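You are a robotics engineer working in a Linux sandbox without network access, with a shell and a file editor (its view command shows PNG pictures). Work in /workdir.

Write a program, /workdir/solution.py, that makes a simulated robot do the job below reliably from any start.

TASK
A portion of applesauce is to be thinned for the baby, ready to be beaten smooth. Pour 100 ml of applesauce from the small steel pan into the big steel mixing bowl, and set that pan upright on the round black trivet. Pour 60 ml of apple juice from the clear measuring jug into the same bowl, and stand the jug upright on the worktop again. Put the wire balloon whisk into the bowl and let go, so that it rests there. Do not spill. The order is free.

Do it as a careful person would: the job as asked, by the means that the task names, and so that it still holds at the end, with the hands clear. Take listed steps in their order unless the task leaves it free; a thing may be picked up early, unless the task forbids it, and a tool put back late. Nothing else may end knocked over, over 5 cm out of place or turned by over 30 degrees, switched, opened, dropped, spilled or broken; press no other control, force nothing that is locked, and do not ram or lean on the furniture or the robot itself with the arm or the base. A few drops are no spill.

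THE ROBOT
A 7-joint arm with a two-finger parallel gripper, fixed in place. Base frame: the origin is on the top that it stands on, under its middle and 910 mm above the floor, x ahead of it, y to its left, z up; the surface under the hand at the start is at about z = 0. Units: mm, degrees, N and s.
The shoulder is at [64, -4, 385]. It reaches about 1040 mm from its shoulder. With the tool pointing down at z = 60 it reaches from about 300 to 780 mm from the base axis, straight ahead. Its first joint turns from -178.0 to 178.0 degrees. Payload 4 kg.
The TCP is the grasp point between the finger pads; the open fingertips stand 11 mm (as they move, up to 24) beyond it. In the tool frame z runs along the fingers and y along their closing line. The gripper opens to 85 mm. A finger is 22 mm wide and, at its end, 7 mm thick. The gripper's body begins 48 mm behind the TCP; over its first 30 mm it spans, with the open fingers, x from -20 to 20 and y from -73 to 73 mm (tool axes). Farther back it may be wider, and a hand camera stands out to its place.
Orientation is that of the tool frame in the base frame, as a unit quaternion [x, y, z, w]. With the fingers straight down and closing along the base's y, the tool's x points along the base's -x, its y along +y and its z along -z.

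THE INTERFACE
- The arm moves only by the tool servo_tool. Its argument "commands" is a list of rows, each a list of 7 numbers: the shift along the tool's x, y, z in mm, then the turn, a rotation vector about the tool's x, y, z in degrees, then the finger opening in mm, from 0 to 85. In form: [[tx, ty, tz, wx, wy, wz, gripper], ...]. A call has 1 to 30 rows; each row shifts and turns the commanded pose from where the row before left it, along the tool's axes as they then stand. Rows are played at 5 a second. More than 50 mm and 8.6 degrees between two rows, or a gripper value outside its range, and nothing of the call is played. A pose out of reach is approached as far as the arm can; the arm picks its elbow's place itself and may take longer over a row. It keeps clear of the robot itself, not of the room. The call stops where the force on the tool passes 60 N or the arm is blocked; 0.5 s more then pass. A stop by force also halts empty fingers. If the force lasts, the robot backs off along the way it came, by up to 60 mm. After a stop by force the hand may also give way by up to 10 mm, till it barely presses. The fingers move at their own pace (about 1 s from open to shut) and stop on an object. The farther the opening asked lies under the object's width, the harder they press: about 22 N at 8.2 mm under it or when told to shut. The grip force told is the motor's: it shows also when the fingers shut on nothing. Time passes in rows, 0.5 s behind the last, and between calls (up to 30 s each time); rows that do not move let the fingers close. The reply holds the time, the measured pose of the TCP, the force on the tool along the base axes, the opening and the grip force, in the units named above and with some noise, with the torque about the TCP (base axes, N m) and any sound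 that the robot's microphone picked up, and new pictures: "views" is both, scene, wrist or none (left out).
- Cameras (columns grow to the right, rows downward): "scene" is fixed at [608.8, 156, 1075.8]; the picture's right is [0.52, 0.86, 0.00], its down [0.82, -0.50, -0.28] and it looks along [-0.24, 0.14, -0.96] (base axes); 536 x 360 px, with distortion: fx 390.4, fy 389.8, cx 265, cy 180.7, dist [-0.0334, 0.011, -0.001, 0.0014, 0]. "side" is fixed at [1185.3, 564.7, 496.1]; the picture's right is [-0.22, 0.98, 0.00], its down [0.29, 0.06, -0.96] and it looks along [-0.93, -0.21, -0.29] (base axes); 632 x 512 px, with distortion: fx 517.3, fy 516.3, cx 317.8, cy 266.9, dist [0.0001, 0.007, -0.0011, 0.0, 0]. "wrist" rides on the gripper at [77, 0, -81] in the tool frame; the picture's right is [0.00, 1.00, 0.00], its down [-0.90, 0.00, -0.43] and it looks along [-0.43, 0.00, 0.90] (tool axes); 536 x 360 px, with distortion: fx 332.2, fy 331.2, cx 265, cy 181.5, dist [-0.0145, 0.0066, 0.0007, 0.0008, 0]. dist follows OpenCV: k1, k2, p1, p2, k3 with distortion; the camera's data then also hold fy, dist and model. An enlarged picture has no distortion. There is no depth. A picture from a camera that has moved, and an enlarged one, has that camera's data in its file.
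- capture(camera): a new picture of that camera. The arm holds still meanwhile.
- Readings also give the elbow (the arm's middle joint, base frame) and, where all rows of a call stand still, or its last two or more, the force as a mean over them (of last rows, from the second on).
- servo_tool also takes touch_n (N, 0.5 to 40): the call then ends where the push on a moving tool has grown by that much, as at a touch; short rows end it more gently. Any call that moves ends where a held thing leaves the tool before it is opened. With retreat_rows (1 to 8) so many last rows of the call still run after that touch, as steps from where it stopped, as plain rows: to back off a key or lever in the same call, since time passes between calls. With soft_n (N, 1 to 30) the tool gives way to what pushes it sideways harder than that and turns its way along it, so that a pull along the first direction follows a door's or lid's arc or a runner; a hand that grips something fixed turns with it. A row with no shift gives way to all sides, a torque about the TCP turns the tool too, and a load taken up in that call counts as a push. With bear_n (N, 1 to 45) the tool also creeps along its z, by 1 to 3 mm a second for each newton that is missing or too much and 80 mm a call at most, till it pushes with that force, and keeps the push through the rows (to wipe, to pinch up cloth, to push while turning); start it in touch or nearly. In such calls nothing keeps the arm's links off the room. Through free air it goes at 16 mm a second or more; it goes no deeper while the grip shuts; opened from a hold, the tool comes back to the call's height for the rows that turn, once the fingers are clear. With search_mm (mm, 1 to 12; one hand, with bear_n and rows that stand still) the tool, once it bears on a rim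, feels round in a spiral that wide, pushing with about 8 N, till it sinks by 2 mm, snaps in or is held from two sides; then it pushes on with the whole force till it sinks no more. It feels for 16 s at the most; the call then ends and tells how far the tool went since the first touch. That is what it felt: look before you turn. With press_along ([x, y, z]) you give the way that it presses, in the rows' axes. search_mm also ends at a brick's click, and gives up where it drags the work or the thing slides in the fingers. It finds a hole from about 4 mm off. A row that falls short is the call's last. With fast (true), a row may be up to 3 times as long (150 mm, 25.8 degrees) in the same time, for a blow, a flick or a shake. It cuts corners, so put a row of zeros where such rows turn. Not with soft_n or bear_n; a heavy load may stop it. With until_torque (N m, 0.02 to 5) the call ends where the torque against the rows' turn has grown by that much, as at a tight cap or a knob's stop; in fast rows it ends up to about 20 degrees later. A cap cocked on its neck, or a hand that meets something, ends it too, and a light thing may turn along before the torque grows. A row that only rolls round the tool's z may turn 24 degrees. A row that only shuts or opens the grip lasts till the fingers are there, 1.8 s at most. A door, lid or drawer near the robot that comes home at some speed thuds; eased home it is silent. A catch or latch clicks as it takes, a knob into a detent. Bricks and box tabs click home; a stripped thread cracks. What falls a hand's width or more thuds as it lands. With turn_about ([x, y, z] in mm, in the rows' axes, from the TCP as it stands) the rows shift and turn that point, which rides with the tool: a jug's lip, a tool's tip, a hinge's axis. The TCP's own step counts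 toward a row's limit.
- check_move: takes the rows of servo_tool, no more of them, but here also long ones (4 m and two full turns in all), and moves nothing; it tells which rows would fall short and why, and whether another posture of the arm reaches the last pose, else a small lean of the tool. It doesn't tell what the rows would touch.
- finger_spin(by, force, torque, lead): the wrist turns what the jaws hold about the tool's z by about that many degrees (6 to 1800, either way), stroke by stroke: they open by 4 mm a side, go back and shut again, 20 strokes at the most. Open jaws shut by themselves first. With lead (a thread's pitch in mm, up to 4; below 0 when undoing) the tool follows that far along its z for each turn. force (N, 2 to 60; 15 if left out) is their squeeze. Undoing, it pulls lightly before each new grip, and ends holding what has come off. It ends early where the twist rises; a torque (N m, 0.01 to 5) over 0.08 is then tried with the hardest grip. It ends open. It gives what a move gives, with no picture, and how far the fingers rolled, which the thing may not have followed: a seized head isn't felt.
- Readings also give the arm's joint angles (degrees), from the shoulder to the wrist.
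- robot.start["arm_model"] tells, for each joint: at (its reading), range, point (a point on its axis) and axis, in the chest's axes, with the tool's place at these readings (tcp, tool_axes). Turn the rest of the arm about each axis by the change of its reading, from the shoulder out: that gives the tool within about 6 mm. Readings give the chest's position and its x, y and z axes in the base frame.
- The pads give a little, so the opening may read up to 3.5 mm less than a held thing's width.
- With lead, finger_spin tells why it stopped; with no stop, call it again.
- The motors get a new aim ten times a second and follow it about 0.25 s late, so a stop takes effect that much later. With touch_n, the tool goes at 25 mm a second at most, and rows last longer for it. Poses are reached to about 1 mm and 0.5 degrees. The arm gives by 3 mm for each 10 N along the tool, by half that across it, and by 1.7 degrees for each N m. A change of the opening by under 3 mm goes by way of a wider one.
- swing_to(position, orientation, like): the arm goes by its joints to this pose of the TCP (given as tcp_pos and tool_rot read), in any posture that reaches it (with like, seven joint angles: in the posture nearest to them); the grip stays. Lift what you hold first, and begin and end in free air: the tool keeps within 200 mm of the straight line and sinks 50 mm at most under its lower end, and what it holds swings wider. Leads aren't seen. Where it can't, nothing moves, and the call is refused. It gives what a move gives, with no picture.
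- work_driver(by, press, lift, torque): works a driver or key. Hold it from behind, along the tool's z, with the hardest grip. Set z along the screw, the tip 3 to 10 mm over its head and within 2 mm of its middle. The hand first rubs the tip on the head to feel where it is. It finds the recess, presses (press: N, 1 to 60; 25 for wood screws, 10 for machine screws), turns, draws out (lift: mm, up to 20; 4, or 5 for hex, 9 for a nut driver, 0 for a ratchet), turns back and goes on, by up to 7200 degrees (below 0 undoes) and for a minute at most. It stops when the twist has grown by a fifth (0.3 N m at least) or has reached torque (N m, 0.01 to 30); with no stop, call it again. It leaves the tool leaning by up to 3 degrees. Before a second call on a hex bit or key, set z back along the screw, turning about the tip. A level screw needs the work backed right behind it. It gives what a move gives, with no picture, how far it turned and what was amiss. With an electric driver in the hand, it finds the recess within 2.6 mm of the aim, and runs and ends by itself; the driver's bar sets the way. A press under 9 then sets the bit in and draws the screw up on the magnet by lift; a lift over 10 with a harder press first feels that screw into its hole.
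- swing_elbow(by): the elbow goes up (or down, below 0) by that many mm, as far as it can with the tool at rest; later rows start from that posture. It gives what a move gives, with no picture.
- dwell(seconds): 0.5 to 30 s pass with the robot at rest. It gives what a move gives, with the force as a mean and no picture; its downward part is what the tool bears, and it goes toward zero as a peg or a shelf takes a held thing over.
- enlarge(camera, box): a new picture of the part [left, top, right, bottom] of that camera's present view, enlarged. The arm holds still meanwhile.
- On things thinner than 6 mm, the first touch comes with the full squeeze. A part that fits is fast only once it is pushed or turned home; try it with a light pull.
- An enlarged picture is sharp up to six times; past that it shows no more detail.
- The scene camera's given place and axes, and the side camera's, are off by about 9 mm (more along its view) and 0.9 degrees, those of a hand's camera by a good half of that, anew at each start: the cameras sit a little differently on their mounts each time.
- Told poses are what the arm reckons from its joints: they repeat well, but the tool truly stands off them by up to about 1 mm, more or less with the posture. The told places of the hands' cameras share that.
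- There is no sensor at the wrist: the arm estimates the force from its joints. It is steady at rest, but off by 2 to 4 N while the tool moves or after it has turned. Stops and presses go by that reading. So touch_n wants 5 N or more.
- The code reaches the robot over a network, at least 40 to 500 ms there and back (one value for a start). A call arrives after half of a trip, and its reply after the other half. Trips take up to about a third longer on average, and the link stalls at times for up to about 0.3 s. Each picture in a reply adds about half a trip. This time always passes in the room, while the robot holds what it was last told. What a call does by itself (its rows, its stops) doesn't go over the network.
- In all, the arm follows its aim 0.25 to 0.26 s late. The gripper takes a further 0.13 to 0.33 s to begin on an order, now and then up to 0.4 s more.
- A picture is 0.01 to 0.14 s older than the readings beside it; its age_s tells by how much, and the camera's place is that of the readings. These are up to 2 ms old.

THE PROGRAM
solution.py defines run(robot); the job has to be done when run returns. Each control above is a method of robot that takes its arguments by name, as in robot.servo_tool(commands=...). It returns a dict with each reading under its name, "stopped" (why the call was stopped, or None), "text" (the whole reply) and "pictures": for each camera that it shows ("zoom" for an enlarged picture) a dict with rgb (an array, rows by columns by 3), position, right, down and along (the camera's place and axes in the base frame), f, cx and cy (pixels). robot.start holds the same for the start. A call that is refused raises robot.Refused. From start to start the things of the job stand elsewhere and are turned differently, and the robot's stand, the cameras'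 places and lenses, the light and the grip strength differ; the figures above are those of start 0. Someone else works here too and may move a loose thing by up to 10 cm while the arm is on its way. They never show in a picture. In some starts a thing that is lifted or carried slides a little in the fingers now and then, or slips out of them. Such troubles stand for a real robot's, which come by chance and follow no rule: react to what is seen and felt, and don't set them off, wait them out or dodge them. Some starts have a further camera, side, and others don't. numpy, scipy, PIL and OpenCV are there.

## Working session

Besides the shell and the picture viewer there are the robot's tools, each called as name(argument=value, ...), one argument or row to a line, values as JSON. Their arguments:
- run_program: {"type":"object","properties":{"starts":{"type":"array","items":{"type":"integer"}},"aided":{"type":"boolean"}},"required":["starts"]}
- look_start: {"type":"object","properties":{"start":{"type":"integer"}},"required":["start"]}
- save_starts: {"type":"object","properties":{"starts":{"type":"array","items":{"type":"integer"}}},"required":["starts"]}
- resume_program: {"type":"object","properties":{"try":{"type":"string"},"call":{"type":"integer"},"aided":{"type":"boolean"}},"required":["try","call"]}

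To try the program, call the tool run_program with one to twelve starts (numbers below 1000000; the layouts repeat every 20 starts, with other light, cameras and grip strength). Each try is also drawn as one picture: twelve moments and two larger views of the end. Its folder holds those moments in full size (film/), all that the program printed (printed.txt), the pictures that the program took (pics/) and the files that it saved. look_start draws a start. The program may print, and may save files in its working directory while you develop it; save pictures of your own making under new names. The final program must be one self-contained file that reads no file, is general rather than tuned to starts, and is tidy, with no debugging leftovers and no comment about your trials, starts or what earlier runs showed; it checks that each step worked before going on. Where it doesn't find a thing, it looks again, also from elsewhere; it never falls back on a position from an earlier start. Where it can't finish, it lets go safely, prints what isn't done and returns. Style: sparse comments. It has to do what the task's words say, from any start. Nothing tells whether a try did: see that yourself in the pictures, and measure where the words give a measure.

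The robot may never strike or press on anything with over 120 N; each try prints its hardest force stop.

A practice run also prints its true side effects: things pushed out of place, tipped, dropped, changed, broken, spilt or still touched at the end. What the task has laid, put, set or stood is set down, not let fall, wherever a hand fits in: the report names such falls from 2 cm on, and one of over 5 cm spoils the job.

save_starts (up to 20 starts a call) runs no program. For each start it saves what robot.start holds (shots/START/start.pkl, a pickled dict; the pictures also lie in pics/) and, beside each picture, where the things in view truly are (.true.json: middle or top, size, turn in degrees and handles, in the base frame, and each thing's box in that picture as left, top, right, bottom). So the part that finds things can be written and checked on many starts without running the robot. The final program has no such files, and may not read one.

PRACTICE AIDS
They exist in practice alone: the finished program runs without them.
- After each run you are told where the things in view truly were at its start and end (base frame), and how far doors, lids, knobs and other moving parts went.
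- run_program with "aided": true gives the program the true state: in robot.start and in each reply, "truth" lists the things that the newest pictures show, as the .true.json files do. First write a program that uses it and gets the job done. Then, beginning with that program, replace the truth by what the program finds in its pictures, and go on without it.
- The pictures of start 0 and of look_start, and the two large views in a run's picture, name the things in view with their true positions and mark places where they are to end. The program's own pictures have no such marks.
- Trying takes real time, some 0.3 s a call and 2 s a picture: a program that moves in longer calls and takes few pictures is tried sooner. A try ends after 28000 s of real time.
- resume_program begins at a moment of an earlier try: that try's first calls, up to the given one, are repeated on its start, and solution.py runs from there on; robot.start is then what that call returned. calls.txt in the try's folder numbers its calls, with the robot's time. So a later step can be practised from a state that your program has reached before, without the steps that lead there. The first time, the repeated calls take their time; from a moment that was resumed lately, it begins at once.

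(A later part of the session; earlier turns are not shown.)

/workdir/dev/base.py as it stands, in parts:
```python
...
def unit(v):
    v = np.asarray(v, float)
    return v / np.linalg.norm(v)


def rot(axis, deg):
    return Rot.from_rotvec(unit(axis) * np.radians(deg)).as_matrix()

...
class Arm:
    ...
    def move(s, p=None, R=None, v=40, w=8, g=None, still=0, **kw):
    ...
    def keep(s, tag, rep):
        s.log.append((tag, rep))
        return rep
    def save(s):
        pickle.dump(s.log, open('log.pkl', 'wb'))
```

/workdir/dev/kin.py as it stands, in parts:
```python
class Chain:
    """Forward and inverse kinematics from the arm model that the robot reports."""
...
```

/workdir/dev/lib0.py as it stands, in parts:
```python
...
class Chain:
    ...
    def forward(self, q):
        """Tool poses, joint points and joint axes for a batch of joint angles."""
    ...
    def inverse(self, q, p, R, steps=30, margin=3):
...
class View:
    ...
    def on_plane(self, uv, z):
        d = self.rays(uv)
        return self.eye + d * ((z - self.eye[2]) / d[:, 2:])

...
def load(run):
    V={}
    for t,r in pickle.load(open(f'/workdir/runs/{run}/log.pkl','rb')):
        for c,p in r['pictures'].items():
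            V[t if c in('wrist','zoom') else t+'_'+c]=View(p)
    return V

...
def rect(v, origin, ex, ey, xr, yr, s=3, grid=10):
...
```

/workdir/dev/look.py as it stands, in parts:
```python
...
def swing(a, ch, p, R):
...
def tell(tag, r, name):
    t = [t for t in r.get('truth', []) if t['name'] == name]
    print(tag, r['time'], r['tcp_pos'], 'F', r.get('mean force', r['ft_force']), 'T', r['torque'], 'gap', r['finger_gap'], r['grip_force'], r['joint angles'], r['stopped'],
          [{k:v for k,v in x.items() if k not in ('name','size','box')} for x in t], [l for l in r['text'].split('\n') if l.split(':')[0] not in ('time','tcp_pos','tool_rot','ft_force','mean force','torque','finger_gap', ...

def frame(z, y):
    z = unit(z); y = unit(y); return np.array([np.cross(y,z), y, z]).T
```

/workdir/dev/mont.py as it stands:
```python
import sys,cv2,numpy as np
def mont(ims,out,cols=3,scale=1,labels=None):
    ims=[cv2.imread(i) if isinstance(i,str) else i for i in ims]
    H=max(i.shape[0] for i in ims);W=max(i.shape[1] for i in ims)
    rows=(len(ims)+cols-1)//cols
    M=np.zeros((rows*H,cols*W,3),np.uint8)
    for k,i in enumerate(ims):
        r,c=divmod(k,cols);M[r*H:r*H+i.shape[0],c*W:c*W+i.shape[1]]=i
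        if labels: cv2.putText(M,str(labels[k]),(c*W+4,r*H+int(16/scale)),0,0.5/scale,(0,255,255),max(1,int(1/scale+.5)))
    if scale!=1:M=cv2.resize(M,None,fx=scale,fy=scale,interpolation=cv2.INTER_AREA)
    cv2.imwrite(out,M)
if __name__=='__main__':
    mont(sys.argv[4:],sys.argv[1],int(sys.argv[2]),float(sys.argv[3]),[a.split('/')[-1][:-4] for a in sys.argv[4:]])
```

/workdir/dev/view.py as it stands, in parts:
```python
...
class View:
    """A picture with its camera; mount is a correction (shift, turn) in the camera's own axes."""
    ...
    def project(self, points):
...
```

```bash
cd /workdir; cat >> dev/look.py <<'EOF'

def zoom_at(robot, cam, pic, p, half):
    v = View(pic); u = v.project(np.array(p,float)); h = half*v.f[0]/((np.array(p)-v.eye)@v.axes[:,2])
    box = [max(0,u[0]-h),max(0,u[1]-h),min(v.size[0],u[0]+h),min(v.size[1],u[1]+h)]
    return robot.enlarge(camera=cam, box=[float(b) for b in box])

def truth(r, n):
    t = [t for t in r['truth'] if t['name']==n][0]
    R = rot([0,0,1], t['yaw'])
    off = {'milk pan':[75.5,-4,0],'measuring jug':[15,0,0]}.get(n,[0,0,0])
    c = np.array(t.get('centre', t.get('top'))) - R@off; c[2]=0
    return c, R

def about(a, point, axis, deg, step, still=0, **kw):
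    n = int(np.ceil(abs(deg)/step)); rows=[]; T = rot(axis, deg/n)
    for i in range(n):
        p = point + T@(a.p-point)
        rows.append([*map(float,a.R.T@(p-a.p)), *map(float,a.R.T@unit(axis)*deg/n), a.g])
        a.p, a.R = p, T@a.R
    rows += [[0]*6+[a.g]]*still
    for i in range(0,len(rows),30):
        a.last = a.r.servo_tool(commands=rows[i:i+30], **(kw if i+30>=len(rows) else {}))
    return a.last
EOF
cat dev/base.py dev/kin.py dev/view.py dev/look.py - > solution.py <<'EOF'

def run(robot):
    a = Arm(robot); ch = Chain(robot.start); a.keep('start', robot.start)
    n='milk pan'
    c, Rp = truth(robot.start, n); b,_ = truth(robot.start,'steel mixing bowl')
    yaw = [t for t in robot.start['truth'] if t['name']==n][0]['yaw']
    S = robot.start['pictures']
    if yaw==-103: R, p = frame([0,0,-1],[0,1,0]), [0,64.5,62]
    if yaw==-94: R, p = frame([0,0,-1],[-1,0,0]), [-64.5,0,62]
    if yaw==-86: R, p = rot([0,1,0],46)@frame([0,0,-1],[0,1,0]), [106,0,62]
    R = Rp@R; p = c+Rp@p
    swing(a, ch, p+[0,0,150], R)
    a.keep('empty', zoom_at(robot,'scene',S['scene'],b+[0,0,10],90))
    a.move(g=45)
    tell('at', a.move(p, v=25, still=2), n)
    tell('shut', a.keep('shut', a.move(g=0, still=2, views='wrist')), n)
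    r = a.keep('l2', a.move(p+[0,0,40], v=6, still=3, views='wrist')); tell('lift', r, n)
    if [t for t in r['truth'] if t['name']==n][0]['tilt']>12:
        a.move(p, v=6); a.save(); return
    a.move(p+[0,0,150], v=15)
    lip = c+Rp@[0,-76,72]+[0,0,150]
    goal = b+Rp@[0,25,222]
    tell('over', a.keep('over', a.move(a.p+goal-lip, v=25, views='wrist')), n)
    about(a, goal, Rp[:,0], 30, 3)
    a.move(a.p-[0,0,50], v=15); goal[2]-=50
    for t in range(34,56,4):
        r = about(a, goal, Rp[:,0], 4, 2, still=8)
        tell('t%d'%t, r, n)
        a.keep('s%d'%t, zoom_at(robot,'scene',S['scene'],b+[0,0,10],90))
        if t in (42,54):
            a.keep('d%d'%t, zoom_at(robot,'side',S['side'],b+[0,0,130],160))
            a.keep('w%d'%t, robot.capture(camera='wrist'))
    about(a, goal, Rp[:,0], -24, 4)
    a.move(a.p+[0,0,50], v=15); goal[2]+=50
    tell('back', a.keep('back', about(a, goal, Rp[:,0], -30, 4, views='wrist')), n)
    a.keep('aside', a.move(a.p+[120,-50,0], v=25, views='wrist'))
    a.keep('end', zoom_at(robot,'scene',S['scene'],b+[0,0,10],90))
    a.save()
EOF
```

```text
(no output)
```

run_program(
  starts=[2,4,6],
  aided=true,
)

```text
start 2: the program ran to its end; ended at 51 s after 31 calls; force stops 0; side effects: small pan is still touched; picture: runs/006_start2/film.png
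truly, at the start (base frame, mm): milk pan middle [406.0, -24.0, 49.0], turned -103.0 degrees; steel mixing bowl middle [310.0, 390.0, 63.0], turned -90.0 degrees; trivet top [130.0, 610.0, 18.0], turned -90.0 degrees; measuring jug middle [407.0, 702.0, 73.0], turned -22.0 degrees; main worktop top [110.0, 114.0, 0.0], turned -90.0 degrees; whisk middle [510.0, 420.0, 27.0], turned -90.0 degrees; blender plug middle [220.0, 53.0, 69.0], turned 180.0 degrees; hand blender middle [-9.0, 279.0, 30.0], turned 112.0 degrees
truly, at the end (base frame, mm): milk pan middle [511.0, 245.0, 188.0], turned -104.0 degrees; steel mixing bowl middle [310.0, 390.0, 63.0], turned -90.0 degrees; trivet top [130.0, 610.0, 18.0], turned -90.0 degrees; measuring jug middle [407.0, 702.0, 73.0], turned -22.0 degrees; main worktop top [110.0, 114.0, 0.0], turned -90.0 degrees; whisk middle [510.0, 420.0, 27.0], turned -90.0 degrees
truly, parts that move: dial turns from 0 (shut) to 355 (open) degrees: 0 at the start, 0 to 0 on the way, 0 at the end
 0, 'foot_top_z': [0.0, 99.0], 'handles': [[389.0, -108.0, 76.0]]}] []
lift 13.1 [490.7, 34.2, 102.1] F [-2.09, -1.1, -8.65] T [0.02, -0.75, -0.09] gap 7.6 35.7 [3.9, 43.2, -0.7, 109.7, 1.4, 26.9, 71.4] None [{'centre': [410.0, -24.0, 80.0], 'yaw': -104.0, 'tilt': 7, 'foot_top_z': [20.0, 140.0], 'handles': [[390.0, -107.0, 106.0]]}] []
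over 18.9 [472.5, 353.0, 209.8] F [-0.5, -2.7, -10.0] T [0.23, -0.62, -0.05] gap 7.6 35.6 [40.6, 42.2, 0.0, 82.0, 0.4, 55.7, 36.2] None [{'centre': [391.0, 295.0, 188.0], 'yaw': -104.0, 'tilt': 7, 'foot_top_z': [128.0, 248.0], 'handles': [[371.0, 212.0, 214.0]]}] []
t34 26.0 [454.0, 357.6, 241.3] F [-0.75, -1.11, -6.42] T [0.05, -0.51, 0.05] gap 7.6 35.5 [78.0, 36.8, 26.8, 102.8, 29.0, 34.7, -3.3] None [{'centre': [395.0, 295.0, 186.0], 'yaw': -103.0, 'tilt': 40, 'foot_top_z': [98.0, 275.0], 'handles': [[362.0, 215.0, 207.0]]}] []
t38 29.1 [449.0, 358.8, 249.4] F [-1.23, -2.55, -7.16] T [0.19, -0.52, 0.28] gap 7.6 36.2 [83.4, 37.4, 30.8, 104.4, 32.4, 34.4, -8.6] None [{'centre': [394.0, 295.0, 191.0], 'yaw': -103.0, 'tilt': 44, 'foot_top_z': [101.0, 281.0], 'handles': [[359.0, 215.0, 211.0]]}] []
t42 32.1 [443.6, 360.4, 257.3] F [-0.63, -2.26, -7.04] T [0.09, -0.24, 0.16] gap 7.6 36.1 [88.8, 38.7, 34.7, 105.3, 35.5, 35.2, -13.8] None [{'centre': [392.0, 296.0, 197.0], 'yaw': -103.0, 'tilt': 48, 'foot_top_z': [107.0, 287.0], 'handles': [[356.0, 217.0, 216.0]]}] []
t46 35.7 [436.2, 361.5, 264.6] F [-1.38, -1.11, -8.09] T [-0.09, -0.56, 0.18] gap 7.6 35.4 [94.3, 40.2, 38.7, 107.0, 38.8, 35.0, -19.3] None [{'centre': [390.0, 296.0, 202.0], 'yaw': -103.0, 'tilt': 53, 'foot_top_z': [110.0, 293.0], 'handles': [[353.0, 217.0, 219.0]]}] []
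t50 38.7 [430.0, 363.1, 272.1] F [-0.74, -0.11, -7.12] T [-0.2, -0.31, 0.0] gap 7.6 36.1 [99.1, 41.9, 42.0, 108.0, 41.3, 35.5, -24.1] None [{'centre': [388.0, 297.0, 207.0], 'yaw': -103.0, 'tilt': 56, 'foot_top_z': [115.0, 299.0], 'handles': [[349.0, 218.0, 222.0]]}] []
t54 41.7 [422.5, 364.8, 278.6] F [-0.72, -1.38, -6.44] T [0.09, -0.33, 0.26] gap 7.6 35.6 [103.3, 44.2, 44.7, 108.6, 43.2, 36.7, -28.1] None [{'centre': [385.0, 297.0, 212.0], 'yaw': -102.0, 'tilt': 60, 'foot_top_z': [121.0, 303.0], 'handles': [[345.0, 218.0, 226.0]]}] []
back 48.5 [472.1, 354.0, 210.6] F [-2.9, -1.2, -6.6] T [0.06, -0.82, 0.16] gap 7.6 35.0 [40.5, 42.1, 0.0, 82.2, 0.0, 55.4, 36.7] None [{'centre': [391.0, 296.0, 188.0], 'yaw': -104.0, 'tilt': 7, 'foot_top_z': [127.0, 249.0], 'handles': [[371.0, 213.0, 213.0]]}] []

start 4: the program ran to its end; ended at 45 s after 31 calls; force stops 0; side effects: small pan is still touched; picture: runs/006_start4/film.png
truly, at the start (base frame, mm): milk pan middle [476.0, 50.0, 49.0], turned -94.0 degrees; steel mixing bowl middle [310.0, 390.0, 63.0], turned -90.0 degrees; trivet top [130.0, 610.0, 18.0], turned -90.0 degrees; measuring jug middle [409.0, 678.0, 73.0], turned -91.0 degrees; main worktop top [110.0, 114.0, 0.0], turned -90.0 degrees; whisk middle [510.0, 420.0, 27.0], turned -90.0 degrees; blender plug middle [220.0, 53.0, 69.0], turned 180.0 degrees
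truly, at the end (base frame, mm): milk pan middle [524.0, 262.0, 184.0], turned -93.0 degrees; steel mixing bowl middle [310.0, 390.0, 63.0], turned -90.0 degrees; trivet top [130.0, 610.0, 18.0], turned -90.0 degrees; measuring jug middle [409.0, 678.0, 73.0], turned -91.0 degrees; main worktop top [110.0, 114.0, 0.0], turned -90.0 degrees; whisk middle [510.0, 420.0, 27.0], turned -90.0 degrees
truly, parts that move: front right burner knob turns from 0 (shut) to 245 (open) degrees: 230 at the start, 230 to 230 on the way, 230 at the end; blender rotor turns from 0 (shut) to 360 (open) degrees: 0 at the start, 0 to 0 on the way, 0 at the end
], 'yaw': -94.0, 'tilt': 0, 'foot_top_z': [0.0, 99.0], 'handles': [[474.0, -35.0, 76.0]]}] []
lift 10.8 [491.3, 189.5, 102.4] F [-1.91, -1.23, -7.97] T [0.45, -0.23, -0.02] gap 7.7 27.9 [13.7, 47.4, -15.2, 101.1, 20.0, 34.2, 135.1] None [{'centre': [480.0, 54.0, 74.0], 'yaw': -93.0, 'tilt': 7, 'foot_top_z': [8.0, 139.0], 'handles': [[479.0, -34.0, 90.0]]}] []
over 15.9 [416.0, 447.7, 212.1] F [-1.4, -0.5, -6.8] T [0.55, -0.27, 0.11] gap 7.7 28.2 [41.7, 47.2, -18.6, 74.3, 15.5, 60.9, 113.7] None [{'centre': [405.0, 312.0, 183.0], 'yaw': -93.0, 'tilt': 7, 'foot_top_z': [117.0, 249.0], 'handles': [[404.0, 224.0, 200.0]]}] []
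t34 22.7 [408.5, 448.2, 206.1] F [-1.66, -0.92, -6.16] T [0.42, 0.01, 0.16] gap 7.7 27.5 [72.3, 42.0, 5.5, 96.0, 46.3, 40.8, 72.0] None [{'centre': [412.0, 312.0, 180.0], 'yaw': -90.0, 'tilt': 34, 'foot_top_z': [86.0, 274.0], 'handles': [[401.0, 224.0, 197.0]]}] []
t38 25.5 [405.1, 448.8, 211.1] F [-2.1, -1.89, -7.74] T [0.58, -0.11, 0.39] gap 7.7 27.8 [77.2, 42.5, 9.1, 97.6, 50.4, 41.1, 65.7] None [{'centre': [411.0, 312.0, 186.0], 'yaw': -90.0, 'tilt': 39, 'foot_top_z': [90.0, 282.0], 'handles': [[397.0, 225.0, 202.0]]}] []
t42 28.3 [402.4, 448.4, 215.9] F [-2.06, 0.44, -6.86] T [0.39, 0.07, 0.21] gap 7.7 28.0 [82.1, 43.2, 13.4, 99.0, 52.7, 40.9, 61.3] None [{'centre': [409.0, 311.0, 192.0], 'yaw': -89.0, 'tilt': 42, 'foot_top_z': [95.0, 289.0], 'handles': [[395.0, 224.0, 207.0]]}] []
t46 31.4 [399.2, 448.8, 220.1] F [-2.46, -0.44, -7.05] T [0.31, 0.1, 0.17] gap 7.7 27.9 [86.4, 44.5, 16.4, 100.1, 56.2, 41.9, 55.6] None [{'centre': [407.0, 312.0, 197.0], 'yaw': -89.0, 'tilt': 46, 'foot_top_z': [100.0, 295.0], 'handles': [[392.0, 225.0, 212.0]]}] []
t50 34.1 [395.8, 449.1, 224.5] F [-0.93, 0.66, -5.88] T [0.04, 0.25, 0.13] gap 7.7 28.6 [89.8, 45.8, 18.6, 100.9, 58.9, 43.2, 51.0] None [{'centre': [405.0, 312.0, 203.0], 'yaw': -89.0, 'tilt': 50, 'foot_top_z': [106.0, 300.0], 'handles': [[388.0, 225.0, 217.0]]}] []
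t54 36.9 [392.2, 449.3, 228.2] F [-2.66, 0.27, -6.79] T [0.23, -0.04, 0.1] gap 7.7 27.7 [93.4, 47.6, 20.9, 101.6, 61.6, 44.9, 46.0] None [{'centre': [403.0, 312.0, 208.0], 'yaw': -89.0, 'tilt': 54, 'foot_top_z': [111.0, 305.0], 'handles': [[385.0, 225.0, 221.0]]}] []
back 42.9 [415.0, 447.6, 211.4] F [-2.7, 0.0, -7.0] T [0.49, -0.48, -0.07] gap 7.7 27.5 [41.9, 47.0, -18.4, 74.7, 15.4, 60.5, 113.5] None [{'centre': [404.0, 312.0, 182.0], 'yaw': -93.0, 'tilt': 7, 'foot_top_z': [116.0, 248.0], 'handles': [[402.0, 224.0, 199.0]]}] []

start 6: the program ran to its end; ended at 63 s after 31 calls; force stops 0; side effects: small pan is still touched; picture: runs/006_start6/film.png
truly, at the start (base frame, mm): milk pan middle [463.0, 28.0, 49.0], turned -86.0 degrees; steel mixing bowl middle [310.0, 390.0, 63.0], turned -90.0 degrees; trivet top [130.0, 610.0, 18.0], turned -90.0 degrees; measuring jug middle [460.0, 682.0, 73.0], turned 155.0 degrees; main worktop top [110.0, 114.0, 0.0], turned -90.0 degrees; whisk middle [510.0, 420.0, 27.0], turned -90.0 degrees; blender rotor middle [157.0, 346.0, 32.0], turned to 0.0 degrees (shut 0.0, open 360.0); potato masher middle [-76.0, 500.0, 29.0], turned -90.0 degrees; hand blender middle [-9.0, 279.0, 30.0], turned 112.0 degrees; trivet middle [130.0, 610.0, 9.0], turned -90.0 degrees
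truly, at the end (base frame, mm): milk pan middle [540.0, 279.0, 149.0], turned -85.0 degrees; steel mixing bowl middle [311.0, 392.0, 63.0], turned -93.0 degrees; trivet top [130.0, 610.0, 18.0], turned -90.0 degrees; measuring jug middle [460.0, 682.0, 73.0], turned 155.0 degrees; main worktop top [110.0, 114.0, 0.0], turned -90.0 degrees; whisk middle [510.0, 420.0, 27.0], turned -90.0 degrees; blender plug middle [220.0, 53.0, 69.0], turned 180.0 degrees; blender rotor middle [157.0, 346.0, 32.0], turned to 0.0 degrees (shut 0.0, open 360.0)
truly, parts that move: blender rotor turns from 0 (shut) to 360 (open) degrees: 0 at the start, 0 to 0 on the way, 0 at the end; dial turns from 0 (shut) to 355 (open) degrees: 0 at the start, 0 to 0 on the way, 0 at the end
31.4, 58.6, -5.0, 98.6, -40.7, 58.1, 154.7] None [{'centre': [464.0, 31.0, 87.0], 'yaw': -86.0, 'tilt': 5, 'foot_top_z': [24.0, 149.0], 'handles': [[473.0, -55.0, 106.0]]}] []
over 21.6 [418.3, 290.3, 210.7] F [3.2, 0.4, -9.2] T [-0.15, 0.02, 0.3] gap 24.8 20.9 [-3.1, 40.0, -18.6, 119.1, -67.8, 36.8, 144.2] None [{'centre': [412.0, 325.0, 189.0], 'yaw': -86.0, 'tilt': 2, 'foot_top_z': [135.0, 243.0], 'handles': [[422.0, 239.0, 213.0]]}] []
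t34 31.9 [410.7, 290.2, 205.2] F [2.89, 1.53, -8.57] T [-0.38, -0.05, -0.09] gap 24.8 20.9 [-29.7, 71.6, -68.5, 141.7, -17.9, -38.1, 132.1] None [{'centre': [418.0, 326.0, 185.0], 'yaw': -85.0, 'tilt': 34, 'foot_top_z': [101.0, 269.0], 'handles': [[413.0, 239.0, 207.0]]}] []
t38 35.7 [408.6, 289.6, 209.3] F [3.17, -0.11, -8.37] T [-0.08, 0.05, 0.12] gap 24.8 20.5 [-29.0, 73.3, -68.2, 144.4, -13.9, -44.3, 132.6] None [{'centre': [417.0, 325.0, 190.0], 'yaw': -85.0, 'tilt': 38, 'foot_top_z': [104.0, 276.0], 'handles': [[411.0, 239.0, 212.0]]}] []
t42 38.4 [408.0, 290.2, 211.7] F [0.4, 0.4, -8.8] T [-0.17, -0.19, -0.24] gap 24.8 20.6 [-31.3, 88.9, -82.4, 145.3, -30.3, -55.3, 157.1] None [{'centre': [417.0, 326.0, 192.0], 'yaw': -85.0, 'tilt': 40, 'foot_top_z': [106.0, 279.0], 'handles': [[410.0, 239.0, 214.0]]}] ['out of reach, approached as far as the arm can: row 2 (row 2: joint 4 at its end (1 is at the shoulder); short by 4.0 mm and 2.0 degrees)']
t46 43.2 [409.5, 291.0, 212.6] F [2.08, 0.96, -8.64] T [-0.16, -0.05, -0.16] gap 24.8 20.7 [-31.5, 89.8, -83.1, 145.0, -30.9, -55.5, 159.1] None [{'centre': [418.0, 327.0, 193.0], 'yaw': -84.0, 'tilt': 40, 'foot_top_z': [107.0, 280.0], 'handles': [[412.0, 240.0, 215.0]]}] []
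t50 47.0 [410.7, 291.4, 213.7] F [1.12, 0.8, -6.15] T [-0.48, -0.05, -0.2] gap 24.8 20.6 [-31.5, 90.0, -82.9, 145.1, -30.1, -55.8, 159.4] None [{'centre': [420.0, 327.0, 194.0], 'yaw': -84.0, 'tilt': 41, 'foot_top_z': [108.0, 281.0], 'handles': [[413.0, 241.0, 216.0]]}] []
t54 50.9 [411.9, 291.5, 214.6] F [1.13, -0.48, -6.78] T [-0.38, -0.05, -0.21] gap 24.8 20.9 [-31.5, 90.3, -83.1, 145.2, -29.8, -56.1, 160.2] None [{'centre': [421.0, 327.0, 196.0], 'yaw': -84.0, 'tilt': 42, 'foot_top_z': [109.0, 283.0], 'handles': [[415.0, 241.0, 217.0]]}] []
back 60.3 [433.3, 292.3, 197.3] F [6.5, -0.5, -2.9] T [0.2, -0.14, 0.3] gap 24.8 21.0 [-25.3, 62.2, -57.8, 107.1, 2.0, 30.3, 75.6] None [{'centre': [423.0, 327.0, 176.0], 'yaw': -86.0, 'tilt': 9, 'foot_top_z': [111.0, 241.0], 'handles': [[437.0, 242.0, 199.0]]}] []
```

```bash
cd /workdir; ls -ld --time-style=full-iso runs/*/film.png; for d in runs/00[678]*; do echo $d; sed -e "s/'handles.*\]\]}//" -e "s/'//g" $d/printed.txt; done
```

```text
-rw-r--r-- 1 agent agent  982313 1970-01-01 00:00:00.000000000 +0000 runs/003_start0/film.png
-rw-r--r-- 1 agent agent 1253269 1970-01-01 00:00:00.000000000 +0000 runs/004_start4/film.png
-rw-r--r-- 1 agent agent 1142566 1970-01-01 00:00:00.000000000 +0000 runs/005_start4/film.png
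-rw-r--r-- 1 agent agent 1160173 1970-01-01 00:00:00.000000000 +0000 runs/006_start2/film.png
-rw-r--r-- 1 agent agent 1085023 1970-01-01 00:00:00.000000000 +0000 runs/006_start4/film.png
-rw-r--r-- 1 agent agent 1231478 1970-01-01 00:00:00.000000000 +0000 runs/006_start6/film.png
runs/006_start2
swing [  4.  30.  -0. 106.   0.  44.  72.] [4.2, 30.5, -0.1, 105.5, -0.2, 44.3, 72.9] 3.5 None [ 0.2  0.1 -0.1]
at 8.1 [490.3, 34.0, 62.4] F [-2.0, -1.96, -0.7] T [0.23, -0.43, -0.07] gap 45.2 0.0 [4.0, 48.5, -0.5, 109.8, 1.0, 21.6, 71.8] None [{centre: [406.0, -24.0, 49.0], yaw: -103.0, tilt: 0, foot_top_z: [0.0, 98.0], ] []
shut 10.3 [489.1, 33.9, 62.3] F [-3.13, -2.41, 0.4] T [0.28, 0.13, 0.07] gap 8.4 36.0 [3.5, 48.8, -0.9, 108.9, 1.0, 23.3, 72.2] None [{centre: [406.0, -24.0, 49.0], yaw: -103.0, tilt: 0, foot_top_z: [0.0, 99.0], ] []
lift 13.1 [490.7, 34.2, 102.1] F [-2.09, -1.1, -8.65] T [0.02, -0.75, -0.09] gap 7.6 35.7 [3.9, 43.2, -0.7, 109.7, 1.4, 26.9, 71.4] None [{centre: [410.0, -24.0, 80.0], yaw: -104.0, tilt: 7, foot_top_z: [20.0, 140.0], ] []
over 18.9 [472.5, 353.0, 209.8] F [-0.5, -2.7, -10.0] T [0.23, -0.62, -0.05] gap 7.6 35.6 [40.6, 42.2, 0.0, 82.0, 0.4, 55.7, 36.2] None [{centre: [391.0, 295.0, 188.0], yaw: -104.0, tilt: 7, foot_top_z: [128.0, 248.0], ] []
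t34 26.0 [454.0, 357.6, 241.3] F [-0.75, -1.11, -6.42] T [0.05, -0.51, 0.05] gap 7.6 35.5 [78.0, 36.8, 26.8, 102.8, 29.0, 34.7, -3.3] None [{centre: [395.0, 295.0, 186.0], yaw: -103.0, tilt: 40, foot_top_z: [98.0, 275.0], ] []
t38 29.1 [449.0, 358.8, 249.4] F [-1.23, -2.55, -7.16] T [0.19, -0.52, 0.28] gap 7.6 36.2 [83.4, 37.4, 30.8, 104.4, 32.4, 34.4, -8.6] None [{centre: [394.0, 295.0, 191.0], yaw: -103.0, tilt: 44, foot_top_z: [101.0, 281.0], ] []
t42 32.1 [443.6, 360.4, 257.3] F [-0.63, -2.26, -7.04] T [0.09, -0.24, 0.16] gap 7.6 36.1 [88.8, 38.7, 34.7, 105.3, 35.5, 35.2, -13.8] None [{centre: [392.0, 296.0, 197.0], yaw: -103.0, tilt: 48, foot_top_z: [107.0, 287.0], ] []
t46 35.7 [436.2, 361.5, 264.6] F [-1.38, -1.11, -8.09] T [-0.09, -0.56, 0.18] gap 7.6 35.4 [94.3, 40.2, 38.7, 107.0, 38.8, 35.0, -19.3] None [{centre: [390.0, 296.0, 202.0], yaw: -103.0, tilt: 53, foot_top_z: [110.0, 293.0], ] []
t50 38.7 [430.0, 363.1, 272.1] F [-0.74, -0.11, -7.12] T [-0.2, -0.31, 0.0] gap 7.6 36.1 [99.1, 41.9, 42.0, 108.0, 41.3, 35.5, -24.1] None [{centre: [388.0, 297.0, 207.0], yaw: -103.0, tilt: 56, foot_top_z: [115.0, 299.0], ] []
t54 41.7 [422.5, 364.8, 278.6] F [-0.72, -1.38, -6.44] T [0.09, -0.33, 0.26] gap 7.6 35.6 [103.3, 44.2, 44.7, 108.6, 43.2, 36.7, -28.1] None [{centre: [385.0, 297.0, 212.0], yaw: -102.0, tilt: 60, foot_top_z: [121.0, 303.0], ] []
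back 48.5 [472.1, 354.0, 210.6] F [-2.9, -1.2, -6.6] T [0.06, -0.82, 0.16] gap 7.6 35.0 [40.5, 42.1, 0.0, 82.2, 0.0, 55.4, 36.7] None [{centre: [391.0, 296.0, 188.0], yaw: -104.0, tilt: 7, foot_top_z: [127.0, 249.0], ] []
runs/006_start4
swing [ 11.  36. -19.  97.  15.  49. 139.] [10.7, 36.2, -19.7, 97.4, 15.1, 49.2, 139.0] 2.4 None [ 0.7 -0.1  0.5]
at 6.2 [490.2, 189.0, 62.4] F [-2.23, 0.74, -1.12] T [-0.22, -0.09, -0.07] gap 45.1 0.0 [14.5, 52.1, -14.0, 101.4, 22.6, 29.4, 132.8] None [{centre: [476.0, 50.0, 49.0], yaw: -94.0, tilt: 0, foot_top_z: [0.0, 98.0], ] []
shut 8.2 [490.3, 188.4, 62.5] F [-3.2, 0.32, -0.05] T [-0.68, -0.04, -0.31] gap 8.8 27.7 [15.4, 52.1, -13.3, 101.0, 22.6, 30.1, 131.9] None [{centre: [476.0, 50.0, 49.0], yaw: -94.0, tilt: 0, foot_top_z: [0.0, 99.0], ] []
lift 10.8 [491.3, 189.5, 102.4] F [-1.91, -1.23, -7.97] T [0.45, -0.23, -0.02] gap 7.7 27.9 [13.7, 47.4, -15.2, 101.1, 20.0, 34.2, 135.1] None [{centre: [480.0, 54.0, 74.0], yaw: -93.0, tilt: 7, foot_top_z: [8.0, 139.0], ] []
over 15.9 [416.0, 447.7, 212.1] F [-1.4, -0.5, -6.8] T [0.55, -0.27, 0.11] gap 7.7 28.2 [41.7, 47.2, -18.6, 74.3, 15.5, 60.9, 113.7] None [{centre: [405.0, 312.0, 183.0], yaw: -93.0, tilt: 7, foot_top_z: [117.0, 249.0], ] []
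t34 22.7 [408.5, 448.2, 206.1] F [-1.66, -0.92, -6.16] T [0.42, 0.01, 0.16] gap 7.7 27.5 [72.3, 42.0, 5.5, 96.0, 46.3, 40.8, 72.0] None [{centre: [412.0, 312.0, 180.0], yaw: -90.0, tilt: 34, foot_top_z: [86.0, 274.0], ] []
t38 25.5 [405.1, 448.8, 211.1] F [-2.1, -1.89, -7.74] T [0.58, -0.11, 0.39] gap 7.7 27.8 [77.2, 42.5, 9.1, 97.6, 50.4, 41.1, 65.7] None [{centre: [411.0, 312.0, 186.0], yaw: -90.0, tilt: 39, foot_top_z: [90.0, 282.0], ] []
t42 28.3 [402.4, 448.4, 215.9] F [-2.06, 0.44, -6.86] T [0.39, 0.07, 0.21] gap 7.7 28.0 [82.1, 43.2, 13.4, 99.0, 52.7, 40.9, 61.3] None [{centre: [409.0, 311.0, 192.0], yaw: -89.0, tilt: 42, foot_top_z: [95.0, 289.0], ] []
t46 31.4 [399.2, 448.8, 220.1] F [-2.46, -0.44, -7.05] T [0.31, 0.1, 0.17] gap 7.7 27.9 [86.4, 44.5, 16.4, 100.1, 56.2, 41.9, 55.6] None [{centre: [407.0, 312.0, 197.0], yaw: -89.0, tilt: 46, foot_top_z: [100.0, 295.0], ] []
t50 34.1 [395.8, 449.1, 224.5] F [-0.93, 0.66, -5.88] T [0.04, 0.25, 0.13] gap 7.7 28.6 [89.8, 45.8, 18.6, 100.9, 58.9, 43.2, 51.0] None [{centre: [405.0, 312.0, 203.0], yaw: -89.0, tilt: 50, foot_top_z: [106.0, 300.0], ] []
t54 36.9 [392.2, 449.3, 228.2] F [-2.66, 0.27, -6.79] T [0.23, -0.04, 0.1] gap 7.7 27.7 [93.4, 47.6, 20.9, 101.6, 61.6, 44.9, 46.0] None [{centre: [403.0, 312.0, 208.0], yaw: -89.0, tilt: 54, foot_top_z: [111.0, 305.0], ] []
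back 42.9 [415.0, 447.6, 211.4] F [-2.7, 0.0, -7.0] T [0.49, -0.48, -0.07] gap 7.7 27.5 [41.9, 47.0, -18.4, 74.7, 15.4, 60.5, 113.5] None [{centre: [404.0, 312.0, 182.0], yaw: -93.0, tilt: 7, foot_top_z: [116.0, 248.0], ] []
runs/006_start6
swing [-29.  45.  -1.  99. -40.  69. 148.] [-30.2, 45.1, -3.2, 99.5, -38.9, 68.7, 146.9] 5.6 None [ 0.4 -0.1 -0.1]
at 10.5 [469.8, -4.2, 62.2] F [2.08, -2.07, 0.22] T [0.13, -0.06, 0.1] gap 45.1 0.1 [-31.1, 63.4, -4.7, 97.3, -41.9, 55.3, 157.6] None [{centre: [463.0, 31.0, 48.0], yaw: -86.0, tilt: 5, foot_top_z: [-14.0, 109.0], ] []
shut 12.6 [469.3, -4.1, 62.7] F [1.55, -2.09, 1.04] T [0.33, -0.08, 0.14] gap 24.8 20.5 [-31.1, 63.5, -4.6, 97.1, -41.8, 55.7, 157.2] None [{centre: [463.0, 31.0, 48.0], yaw: -87.0, tilt: 5, foot_top_z: [-15.0, 110.0], ] []
lift 15.6 [469.5, -3.5, 101.5] F [3.7, -0.27, -10.63] T [0.03, 0.21, 0.45] gap 24.8 21.0 [-31.4, 58.6, -5.0, 98.6, -40.7, 58.1, 154.7] None [{centre: [464.0, 31.0, 87.0], yaw: -86.0, tilt: 5, foot_top_z: [24.0, 149.0], ] []
over 21.6 [418.3, 290.3, 210.7] F [3.2, 0.4, -9.2] T [-0.15, 0.02, 0.3] gap 24.8 20.9 [-3.1, 40.0, -18.6, 119.1, -67.8, 36.8, 144.2] None [{centre: [412.0, 325.0, 189.0], yaw: -86.0, tilt: 2, foot_top_z: [135.0, 243.0], ] []
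t34 31.9 [410.7, 290.2, 205.2] F [2.89, 1.53, -8.57] T [-0.38, -0.05, -0.09] gap 24.8 20.9 [-29.7, 71.6, -68.5, 141.7, -17.9, -38.1, 132.1] None [{centre: [418.0, 326.0, 185.0], yaw: -85.0, tilt: 34, foot_top_z: [101.0, 269.0], ] []
t38 35.7 [408.6, 289.6, 209.3] F [3.17, -0.11, -8.37] T [-0.08, 0.05, 0.12] gap 24.8 20.5 [-29.0, 73.3, -68.2, 144.4, -13.9, -44.3, 132.6] None [{centre: [417.0, 325.0, 190.0], yaw: -85.0, tilt: 38, foot_top_z: [104.0, 276.0], ] []
t42 38.4 [408.0, 290.2, 211.7] F [0.4, 0.4, -8.8] T [-0.17, -0.19, -0.24] gap 24.8 20.6 [-31.3, 88.9, -82.4, 145.3, -30.3, -55.3, 157.1] None [{centre: [417.0, 326.0, 192.0], yaw: -85.0, tilt: 40, foot_top_z: [106.0, 279.0], ] [out of reach, approached as far as the arm can: row 2 (row 2: joint 4 at its end (1 is at the shoulder); short by 4.0 mm and 2.0 degrees)]
t46 43.2 [409.5, 291.0, 212.6] F [2.08, 0.96, -8.64] T [-0.16, -0.05, -0.16] gap 24.8 20.7 [-31.5, 89.8, -83.1, 145.0, -30.9, -55.5, 159.1] None [{centre: [418.0, 327.0, 193.0], yaw: -84.0, tilt: 40, foot_top_z: [107.0, 280.0], ] []
t50 47.0 [410.7, 291.4, 213.7] F [1.12, 0.8, -6.15] T [-0.48, -0.05, -0.2] gap 24.8 20.6 [-31.5, 90.0, -82.9, 145.1, -30.1, -55.8, 159.4] None [{centre: [420.0, 327.0, 194.0], yaw: -84.0, tilt: 41, foot_top_z: [108.0, 281.0], ] []
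t54 50.9 [411.9, 291.5, 214.6] F [1.13, -0.48, -6.78] T [-0.38, -0.05, -0.21] gap 24.8 20.9 [-31.5, 90.3, -83.1, 145.2, -29.8, -56.1, 160.2] None [{centre: [421.0, 327.0, 196.0], yaw: -84.0, tilt: 42, foot_top_z: [109.0, 283.0], ] []
back 60.3 [433.3, 292.3, 197.3] F [6.5, -0.5, -2.9] T [0.2, -0.14, 0.3] gap 24.8 21.0 [-25.3, 62.2, -57.8, 107.1, 2.0, 30.3, 75.6] None [{centre: [423.0, 327.0, 176.0], yaw: -86.0, tilt: 9, foot_top_z: [111.0, 241.0], ] []
```

```bash
cd /workdir; cat > dev/show.py <<'EOF'
import sys,pickle,numpy as np
from mont import mont
ims=[];lab=[]
for a in sys.argv[4:]:
    run,tags=a.split(':')
    L=pickle.load(open(f'/workdir/runs/{run}/log.pkl','rb'))
    for t in tags.split(','):
        for k,r in L:
            if k==t:
                for c,p in r['pictures'].items(): ims.append(np.ascontiguousarray(p['rgb'][...,::-1]));lab.append(run[4:]+' '+t)
mont(ims,sys.argv[1],int(sys.argv[2]),float(sys.argv[3]),lab)
EOF
python3 dev/show.py tmp/a.png 4 0.75 006_start2:l2,w42,w54,s34,s42,s46,s54,end 006_start4:l2,w42,w54,s38,s42,s50,s54,end 006_start6:l2,w42,s54,end;  python3 dev/show.py tmp/b.png 3 0.8 006_start2:d42 006_start4:d54 006_start6:d42
```

```text
(no output)
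```

View /workdir/tmp/a.png

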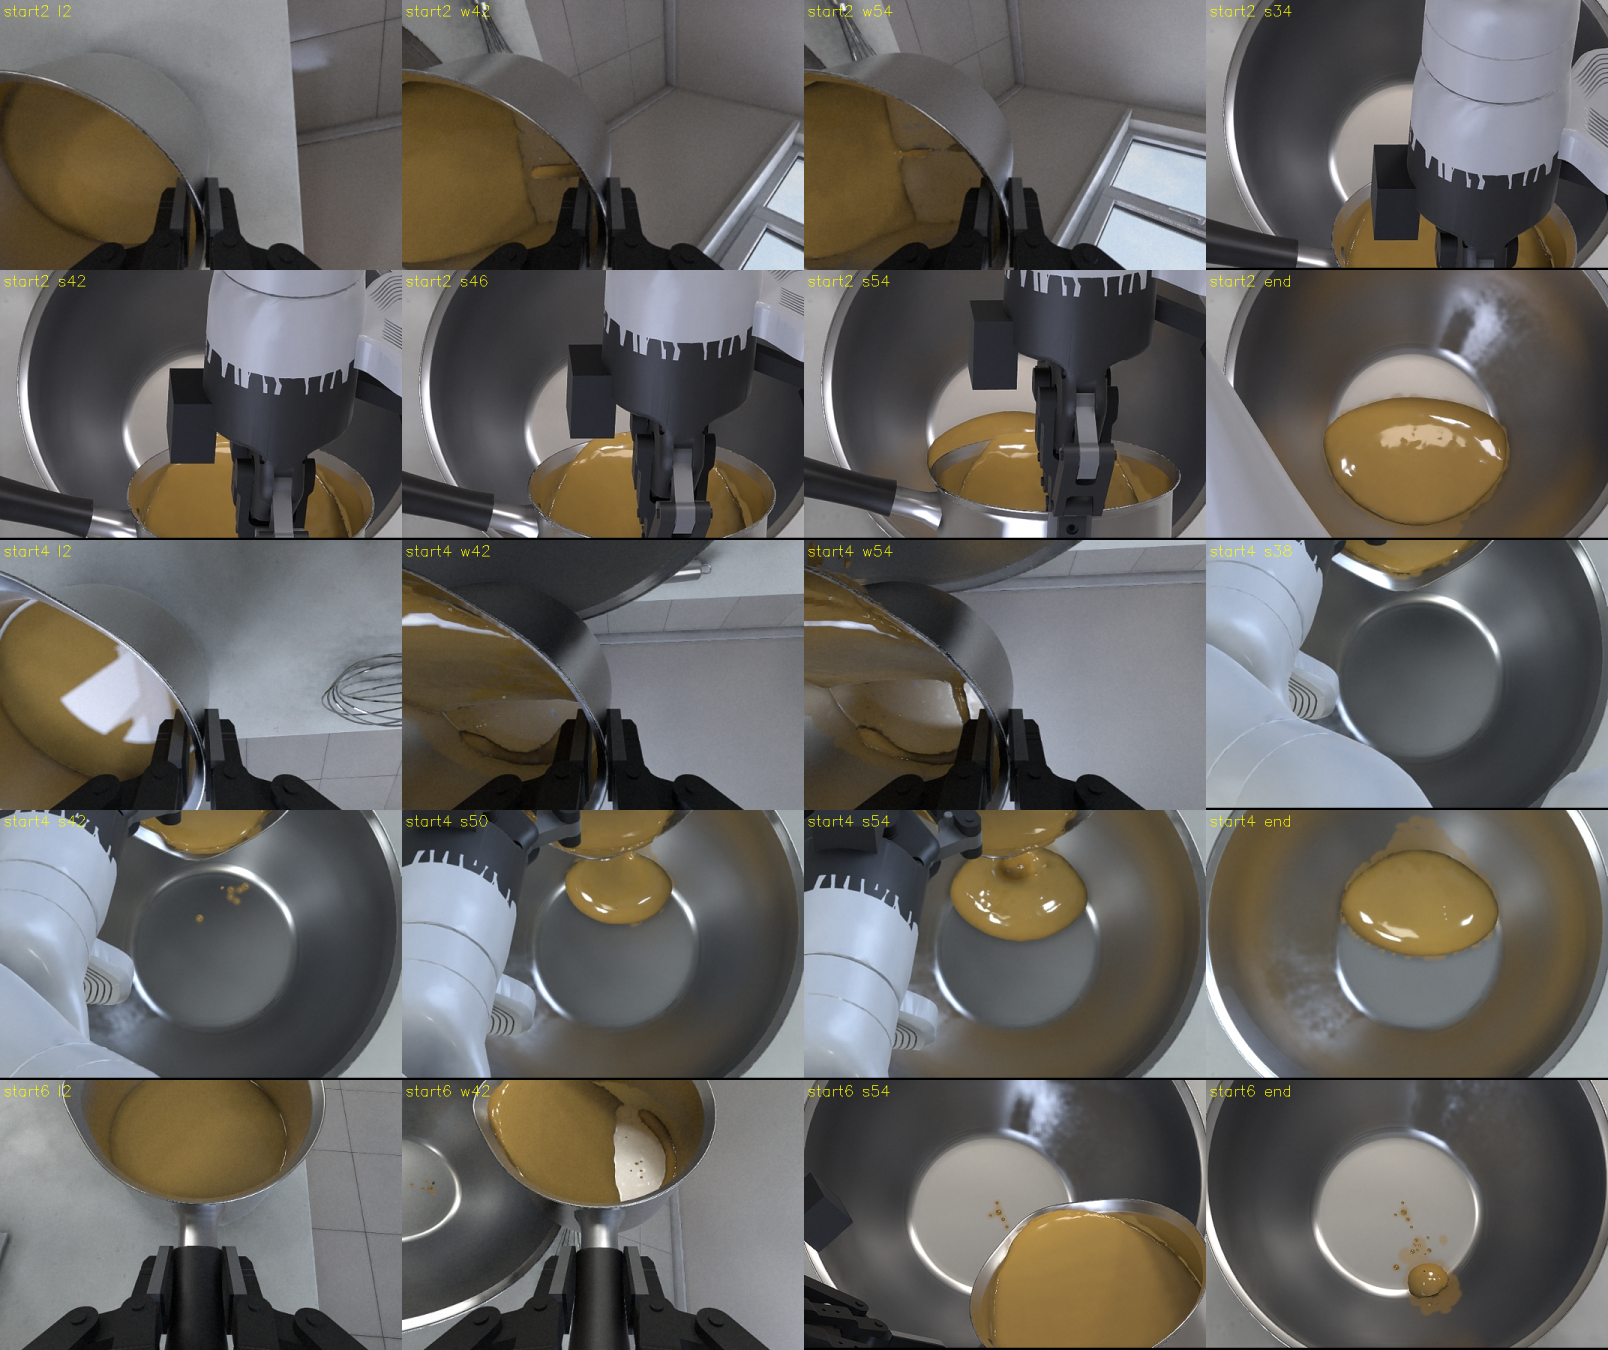

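View /workdir/tmp/b.png

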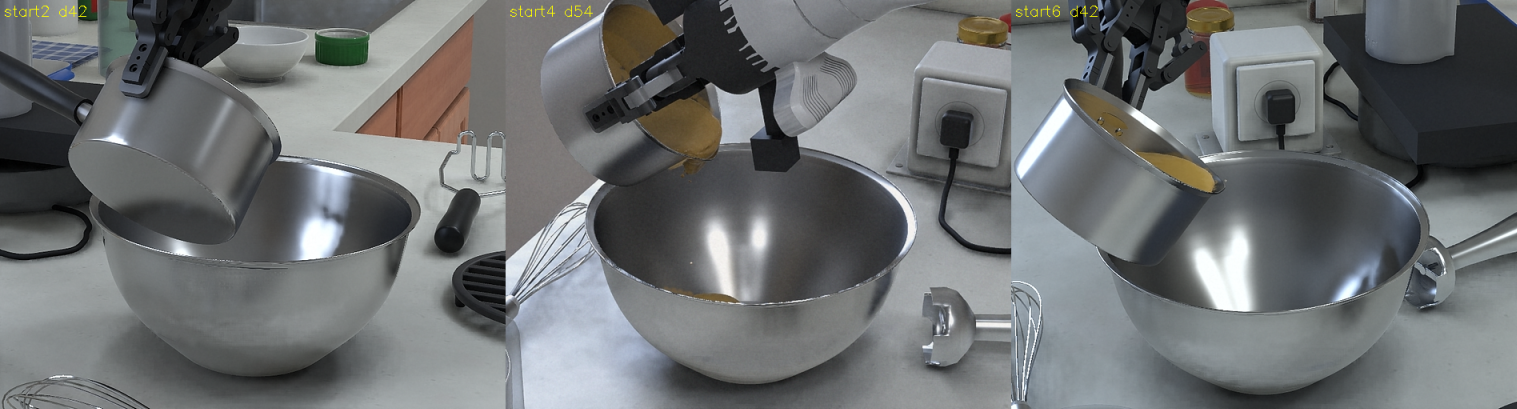

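```bash
cd /workdir/dev; python3 - <<'EOF'
from lib0 import *
st=pickle.load(open('/workdir/shots/2/start.pkl','rb')); c=Chain(st)
def test(q0,q1):
    p,R,_,_=c.forward(np.array([q0,q1])); q=np.array([q0],float)
    rv=Rot.from_matrix(R[1]@R[0].T).as_rotvec()
    for t in np.linspace(0,1,30):
        q,m=c.inverse(q,p[0]+t*(p[1]-p[0]),Rot.from_rotvec(rv*t).as_matrix()@R[0],margin=0)
    print(q[0].round(),np.array(q1).round())
test([40.6,42.2,0,82,0.4,55.7,36.2],[103.3,44.2,44.7,108.6,43.2,36.7,-28.1])
test([3.9, 43.2, -0.7, 109.7, 1.4, 26.9, 71.4],[40.6,42.2,0,82,0.4,55.7,36.2])
test([41.7, 47.2, -18.6, 74.3, 15.5, 60.9, 113.7],[93.4, 47.6, 20.9, 101.6, 61.6, 44.9, 46.0])
test([-31.4, 58.6, -5.0, 98.6, -40.7, 58.1, 154.7],[-3.1, 40.0, -18.6, 119.1, -67.8, 36.8, 144.2])
test([-3.1, 40.0, -18.6, 119.1, -67.8, 36.8, 144.2],[-29.7, 71.6, -68.5, 141.7, -17.9, -38.1, 132.1])
def sv(i,c): return View(pickle.load(open(f'/workdir/shots/{i}/start.pkl','rb'))['pictures'][c])
print('pole',sv(0,'scene').on_plane([(147,74)],100),sv(3,'scene').on_plane([(229,85)],100),sv(8,'scene').on_plane([(1275-1072,783-720)],100),sv(12,'scene').on_plane([(1435-1072,126)],100))
from mont import mont
mont([rect(sv(i,'scene'),[0,0,z],[1,0,0],[0,1,0],(-300,700),(-300,950),0.7,50) for i,z in((12,100),(9,100))],'../tmp/a.png',2)
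EOF
cd ..; cat dev/base.py dev/kin.py dev/view.py dev/look.py - > solution.py <<'EOF'
import time, sys
def run(robot):
    sys.stdout = open('out.txt','w')
    print('wall', time.time())
    a = Arm(robot); ch = Chain(robot.start); a.keep('start', robot.start)
    n='measuring jug'
    c, Rp = truth(robot.start, n); b,_ = truth(robot.start,'steel mixing bowl')
    yaw = [t for t in robot.start['truth'] if t['name']==n][0]['yaw']
    S = robot.start['pictures']
    if yaw==52:
        p,R=a.p,a.R
        for k in range(5):
            a.move(p+[30*(k%2),0,-30], rot([k%2,1,0],15)@R); a.move(p-[0,0,30],R); a.move(p,R,v=10)
            for s in (1,4,4): 
                r=robot.dwell(seconds=s); print(k,s,r['mean force'],r['torque'])
        print('wall', time.time()); sys.stdout.close(); return
    R = Rp @ rot([0,1,0],45) @ frame([0,0,-1],[0,1,0]); loc=np.array([90,0,120])
    p = c + Rp @ loc
    swing(a, ch, p-R[:,2]*70+[0,0,100], R)
    a.keep('pre', a.move(p-R[:,2]*70, R, g=50, still=1, views='wrist'))
    a.move(p, v=20)
    tell('shut', a.keep('shut', a.move(g=0, still=2, views='wrist')), n)
    f=a.last['grip_force']; a.move(g=a.last['finger_gap']-8.2*18/f, still=4); tell('weak',a.last,n)
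    r = a.keep('l2', a.move(p+[0,0,30], v=6, still=5, views='wrist')); tell('lift', r, n)
    if [t for t in r['truth'] if t['name']==n][0]['tilt']>5:
        a.move(p, v=6); a.move(g=0, still=2)
        r = a.keep('l3', a.move(p+[0,0,30], v=6, still=5, views='wrist')); tell('lift', r, n)
    a.move(p+[0,0,150], v=15)
    R2 = rot([0,0,1],-55)
    goal = b+R2@[15,0,295]
    tell('over', a.keep('over', a.move(goal+R2@(loc-[-72,0,145]), R2@Rp.T@R, v=20, w=4, views='wrist')), n)
    ax=-R2[:,1]
    tell('t30',about(a, goal, ax, 30, 4),n)
    a.move(a.p-[0,0,35], v=15); goal[2]-=35
    tell('t60',a.keep('w60',about(a, goal, ax, 30, 3, still=3, views='wrist')),n)
    a.move(a.p-[0,0,65], v=10); goal[2]-=65
    for t in range(62,80,2):
        goal[2]-=2.5
        r = a.keep('w%d'%t, about(a, goal, ax, 2, 0.7, still=7, views='wrist'))
        tell('t%d'%t, r, n)
        if t>=70: a.keep('s%d'%t, zoom_at(robot,'scene',S['scene'],b+[0,0,10],90))
        if t in (72,76):
            a.keep('d%d'%t, zoom_at(robot,'side',S['side'],b+[0,0,180],160))
    tell('t60',a.keep('b60',about(a, goal, ax, -18, 3, still=5, views='wrist')),n)
    a.move(a.p+[0,0,100], v=15); goal[2]+=100
    tell('back', a.keep('back', about(a, goal, ax, -60, 4, still=8, views='wrist')), n)
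    a.keep('aside', a.move(a.p+[100,0,0], v=20, views='wrist'))
    a.keep('end', zoom_at(robot,'scene',S['scene'],b+[0,0,10],90))
    a.save()
    print('wall', time.time()); sys.stdout.close()
EOF
```

```text
[103.  44.  44. 109.  44.  37. -29.] [103.  44.  45. 109.  43.  37. -28.]
[42. 42.  3. 82. -2. 56. 38.] [41. 42.  0. 82.  0. 56. 36.]
[ 93.  48.  21. 102.  62.  45.  46.] [ 93.  48.  21. 102.  62.  45.  46.]
[ -6.  41. -23. 119. -66.  34. 142.] [ -3.  40. -19. 119. -68.  37. 144.]
[  68.   78.   87.  143. -122.  117.  175.] [-30.  72. -68. 142. -18. -38. 132.]
pole [[-74.28 175.47 100.  ]] [[-30.52 142.1  100.  ]] [[-62.14 169.52 100.  ]] [[-55.89 163.09 100.  ]]
```

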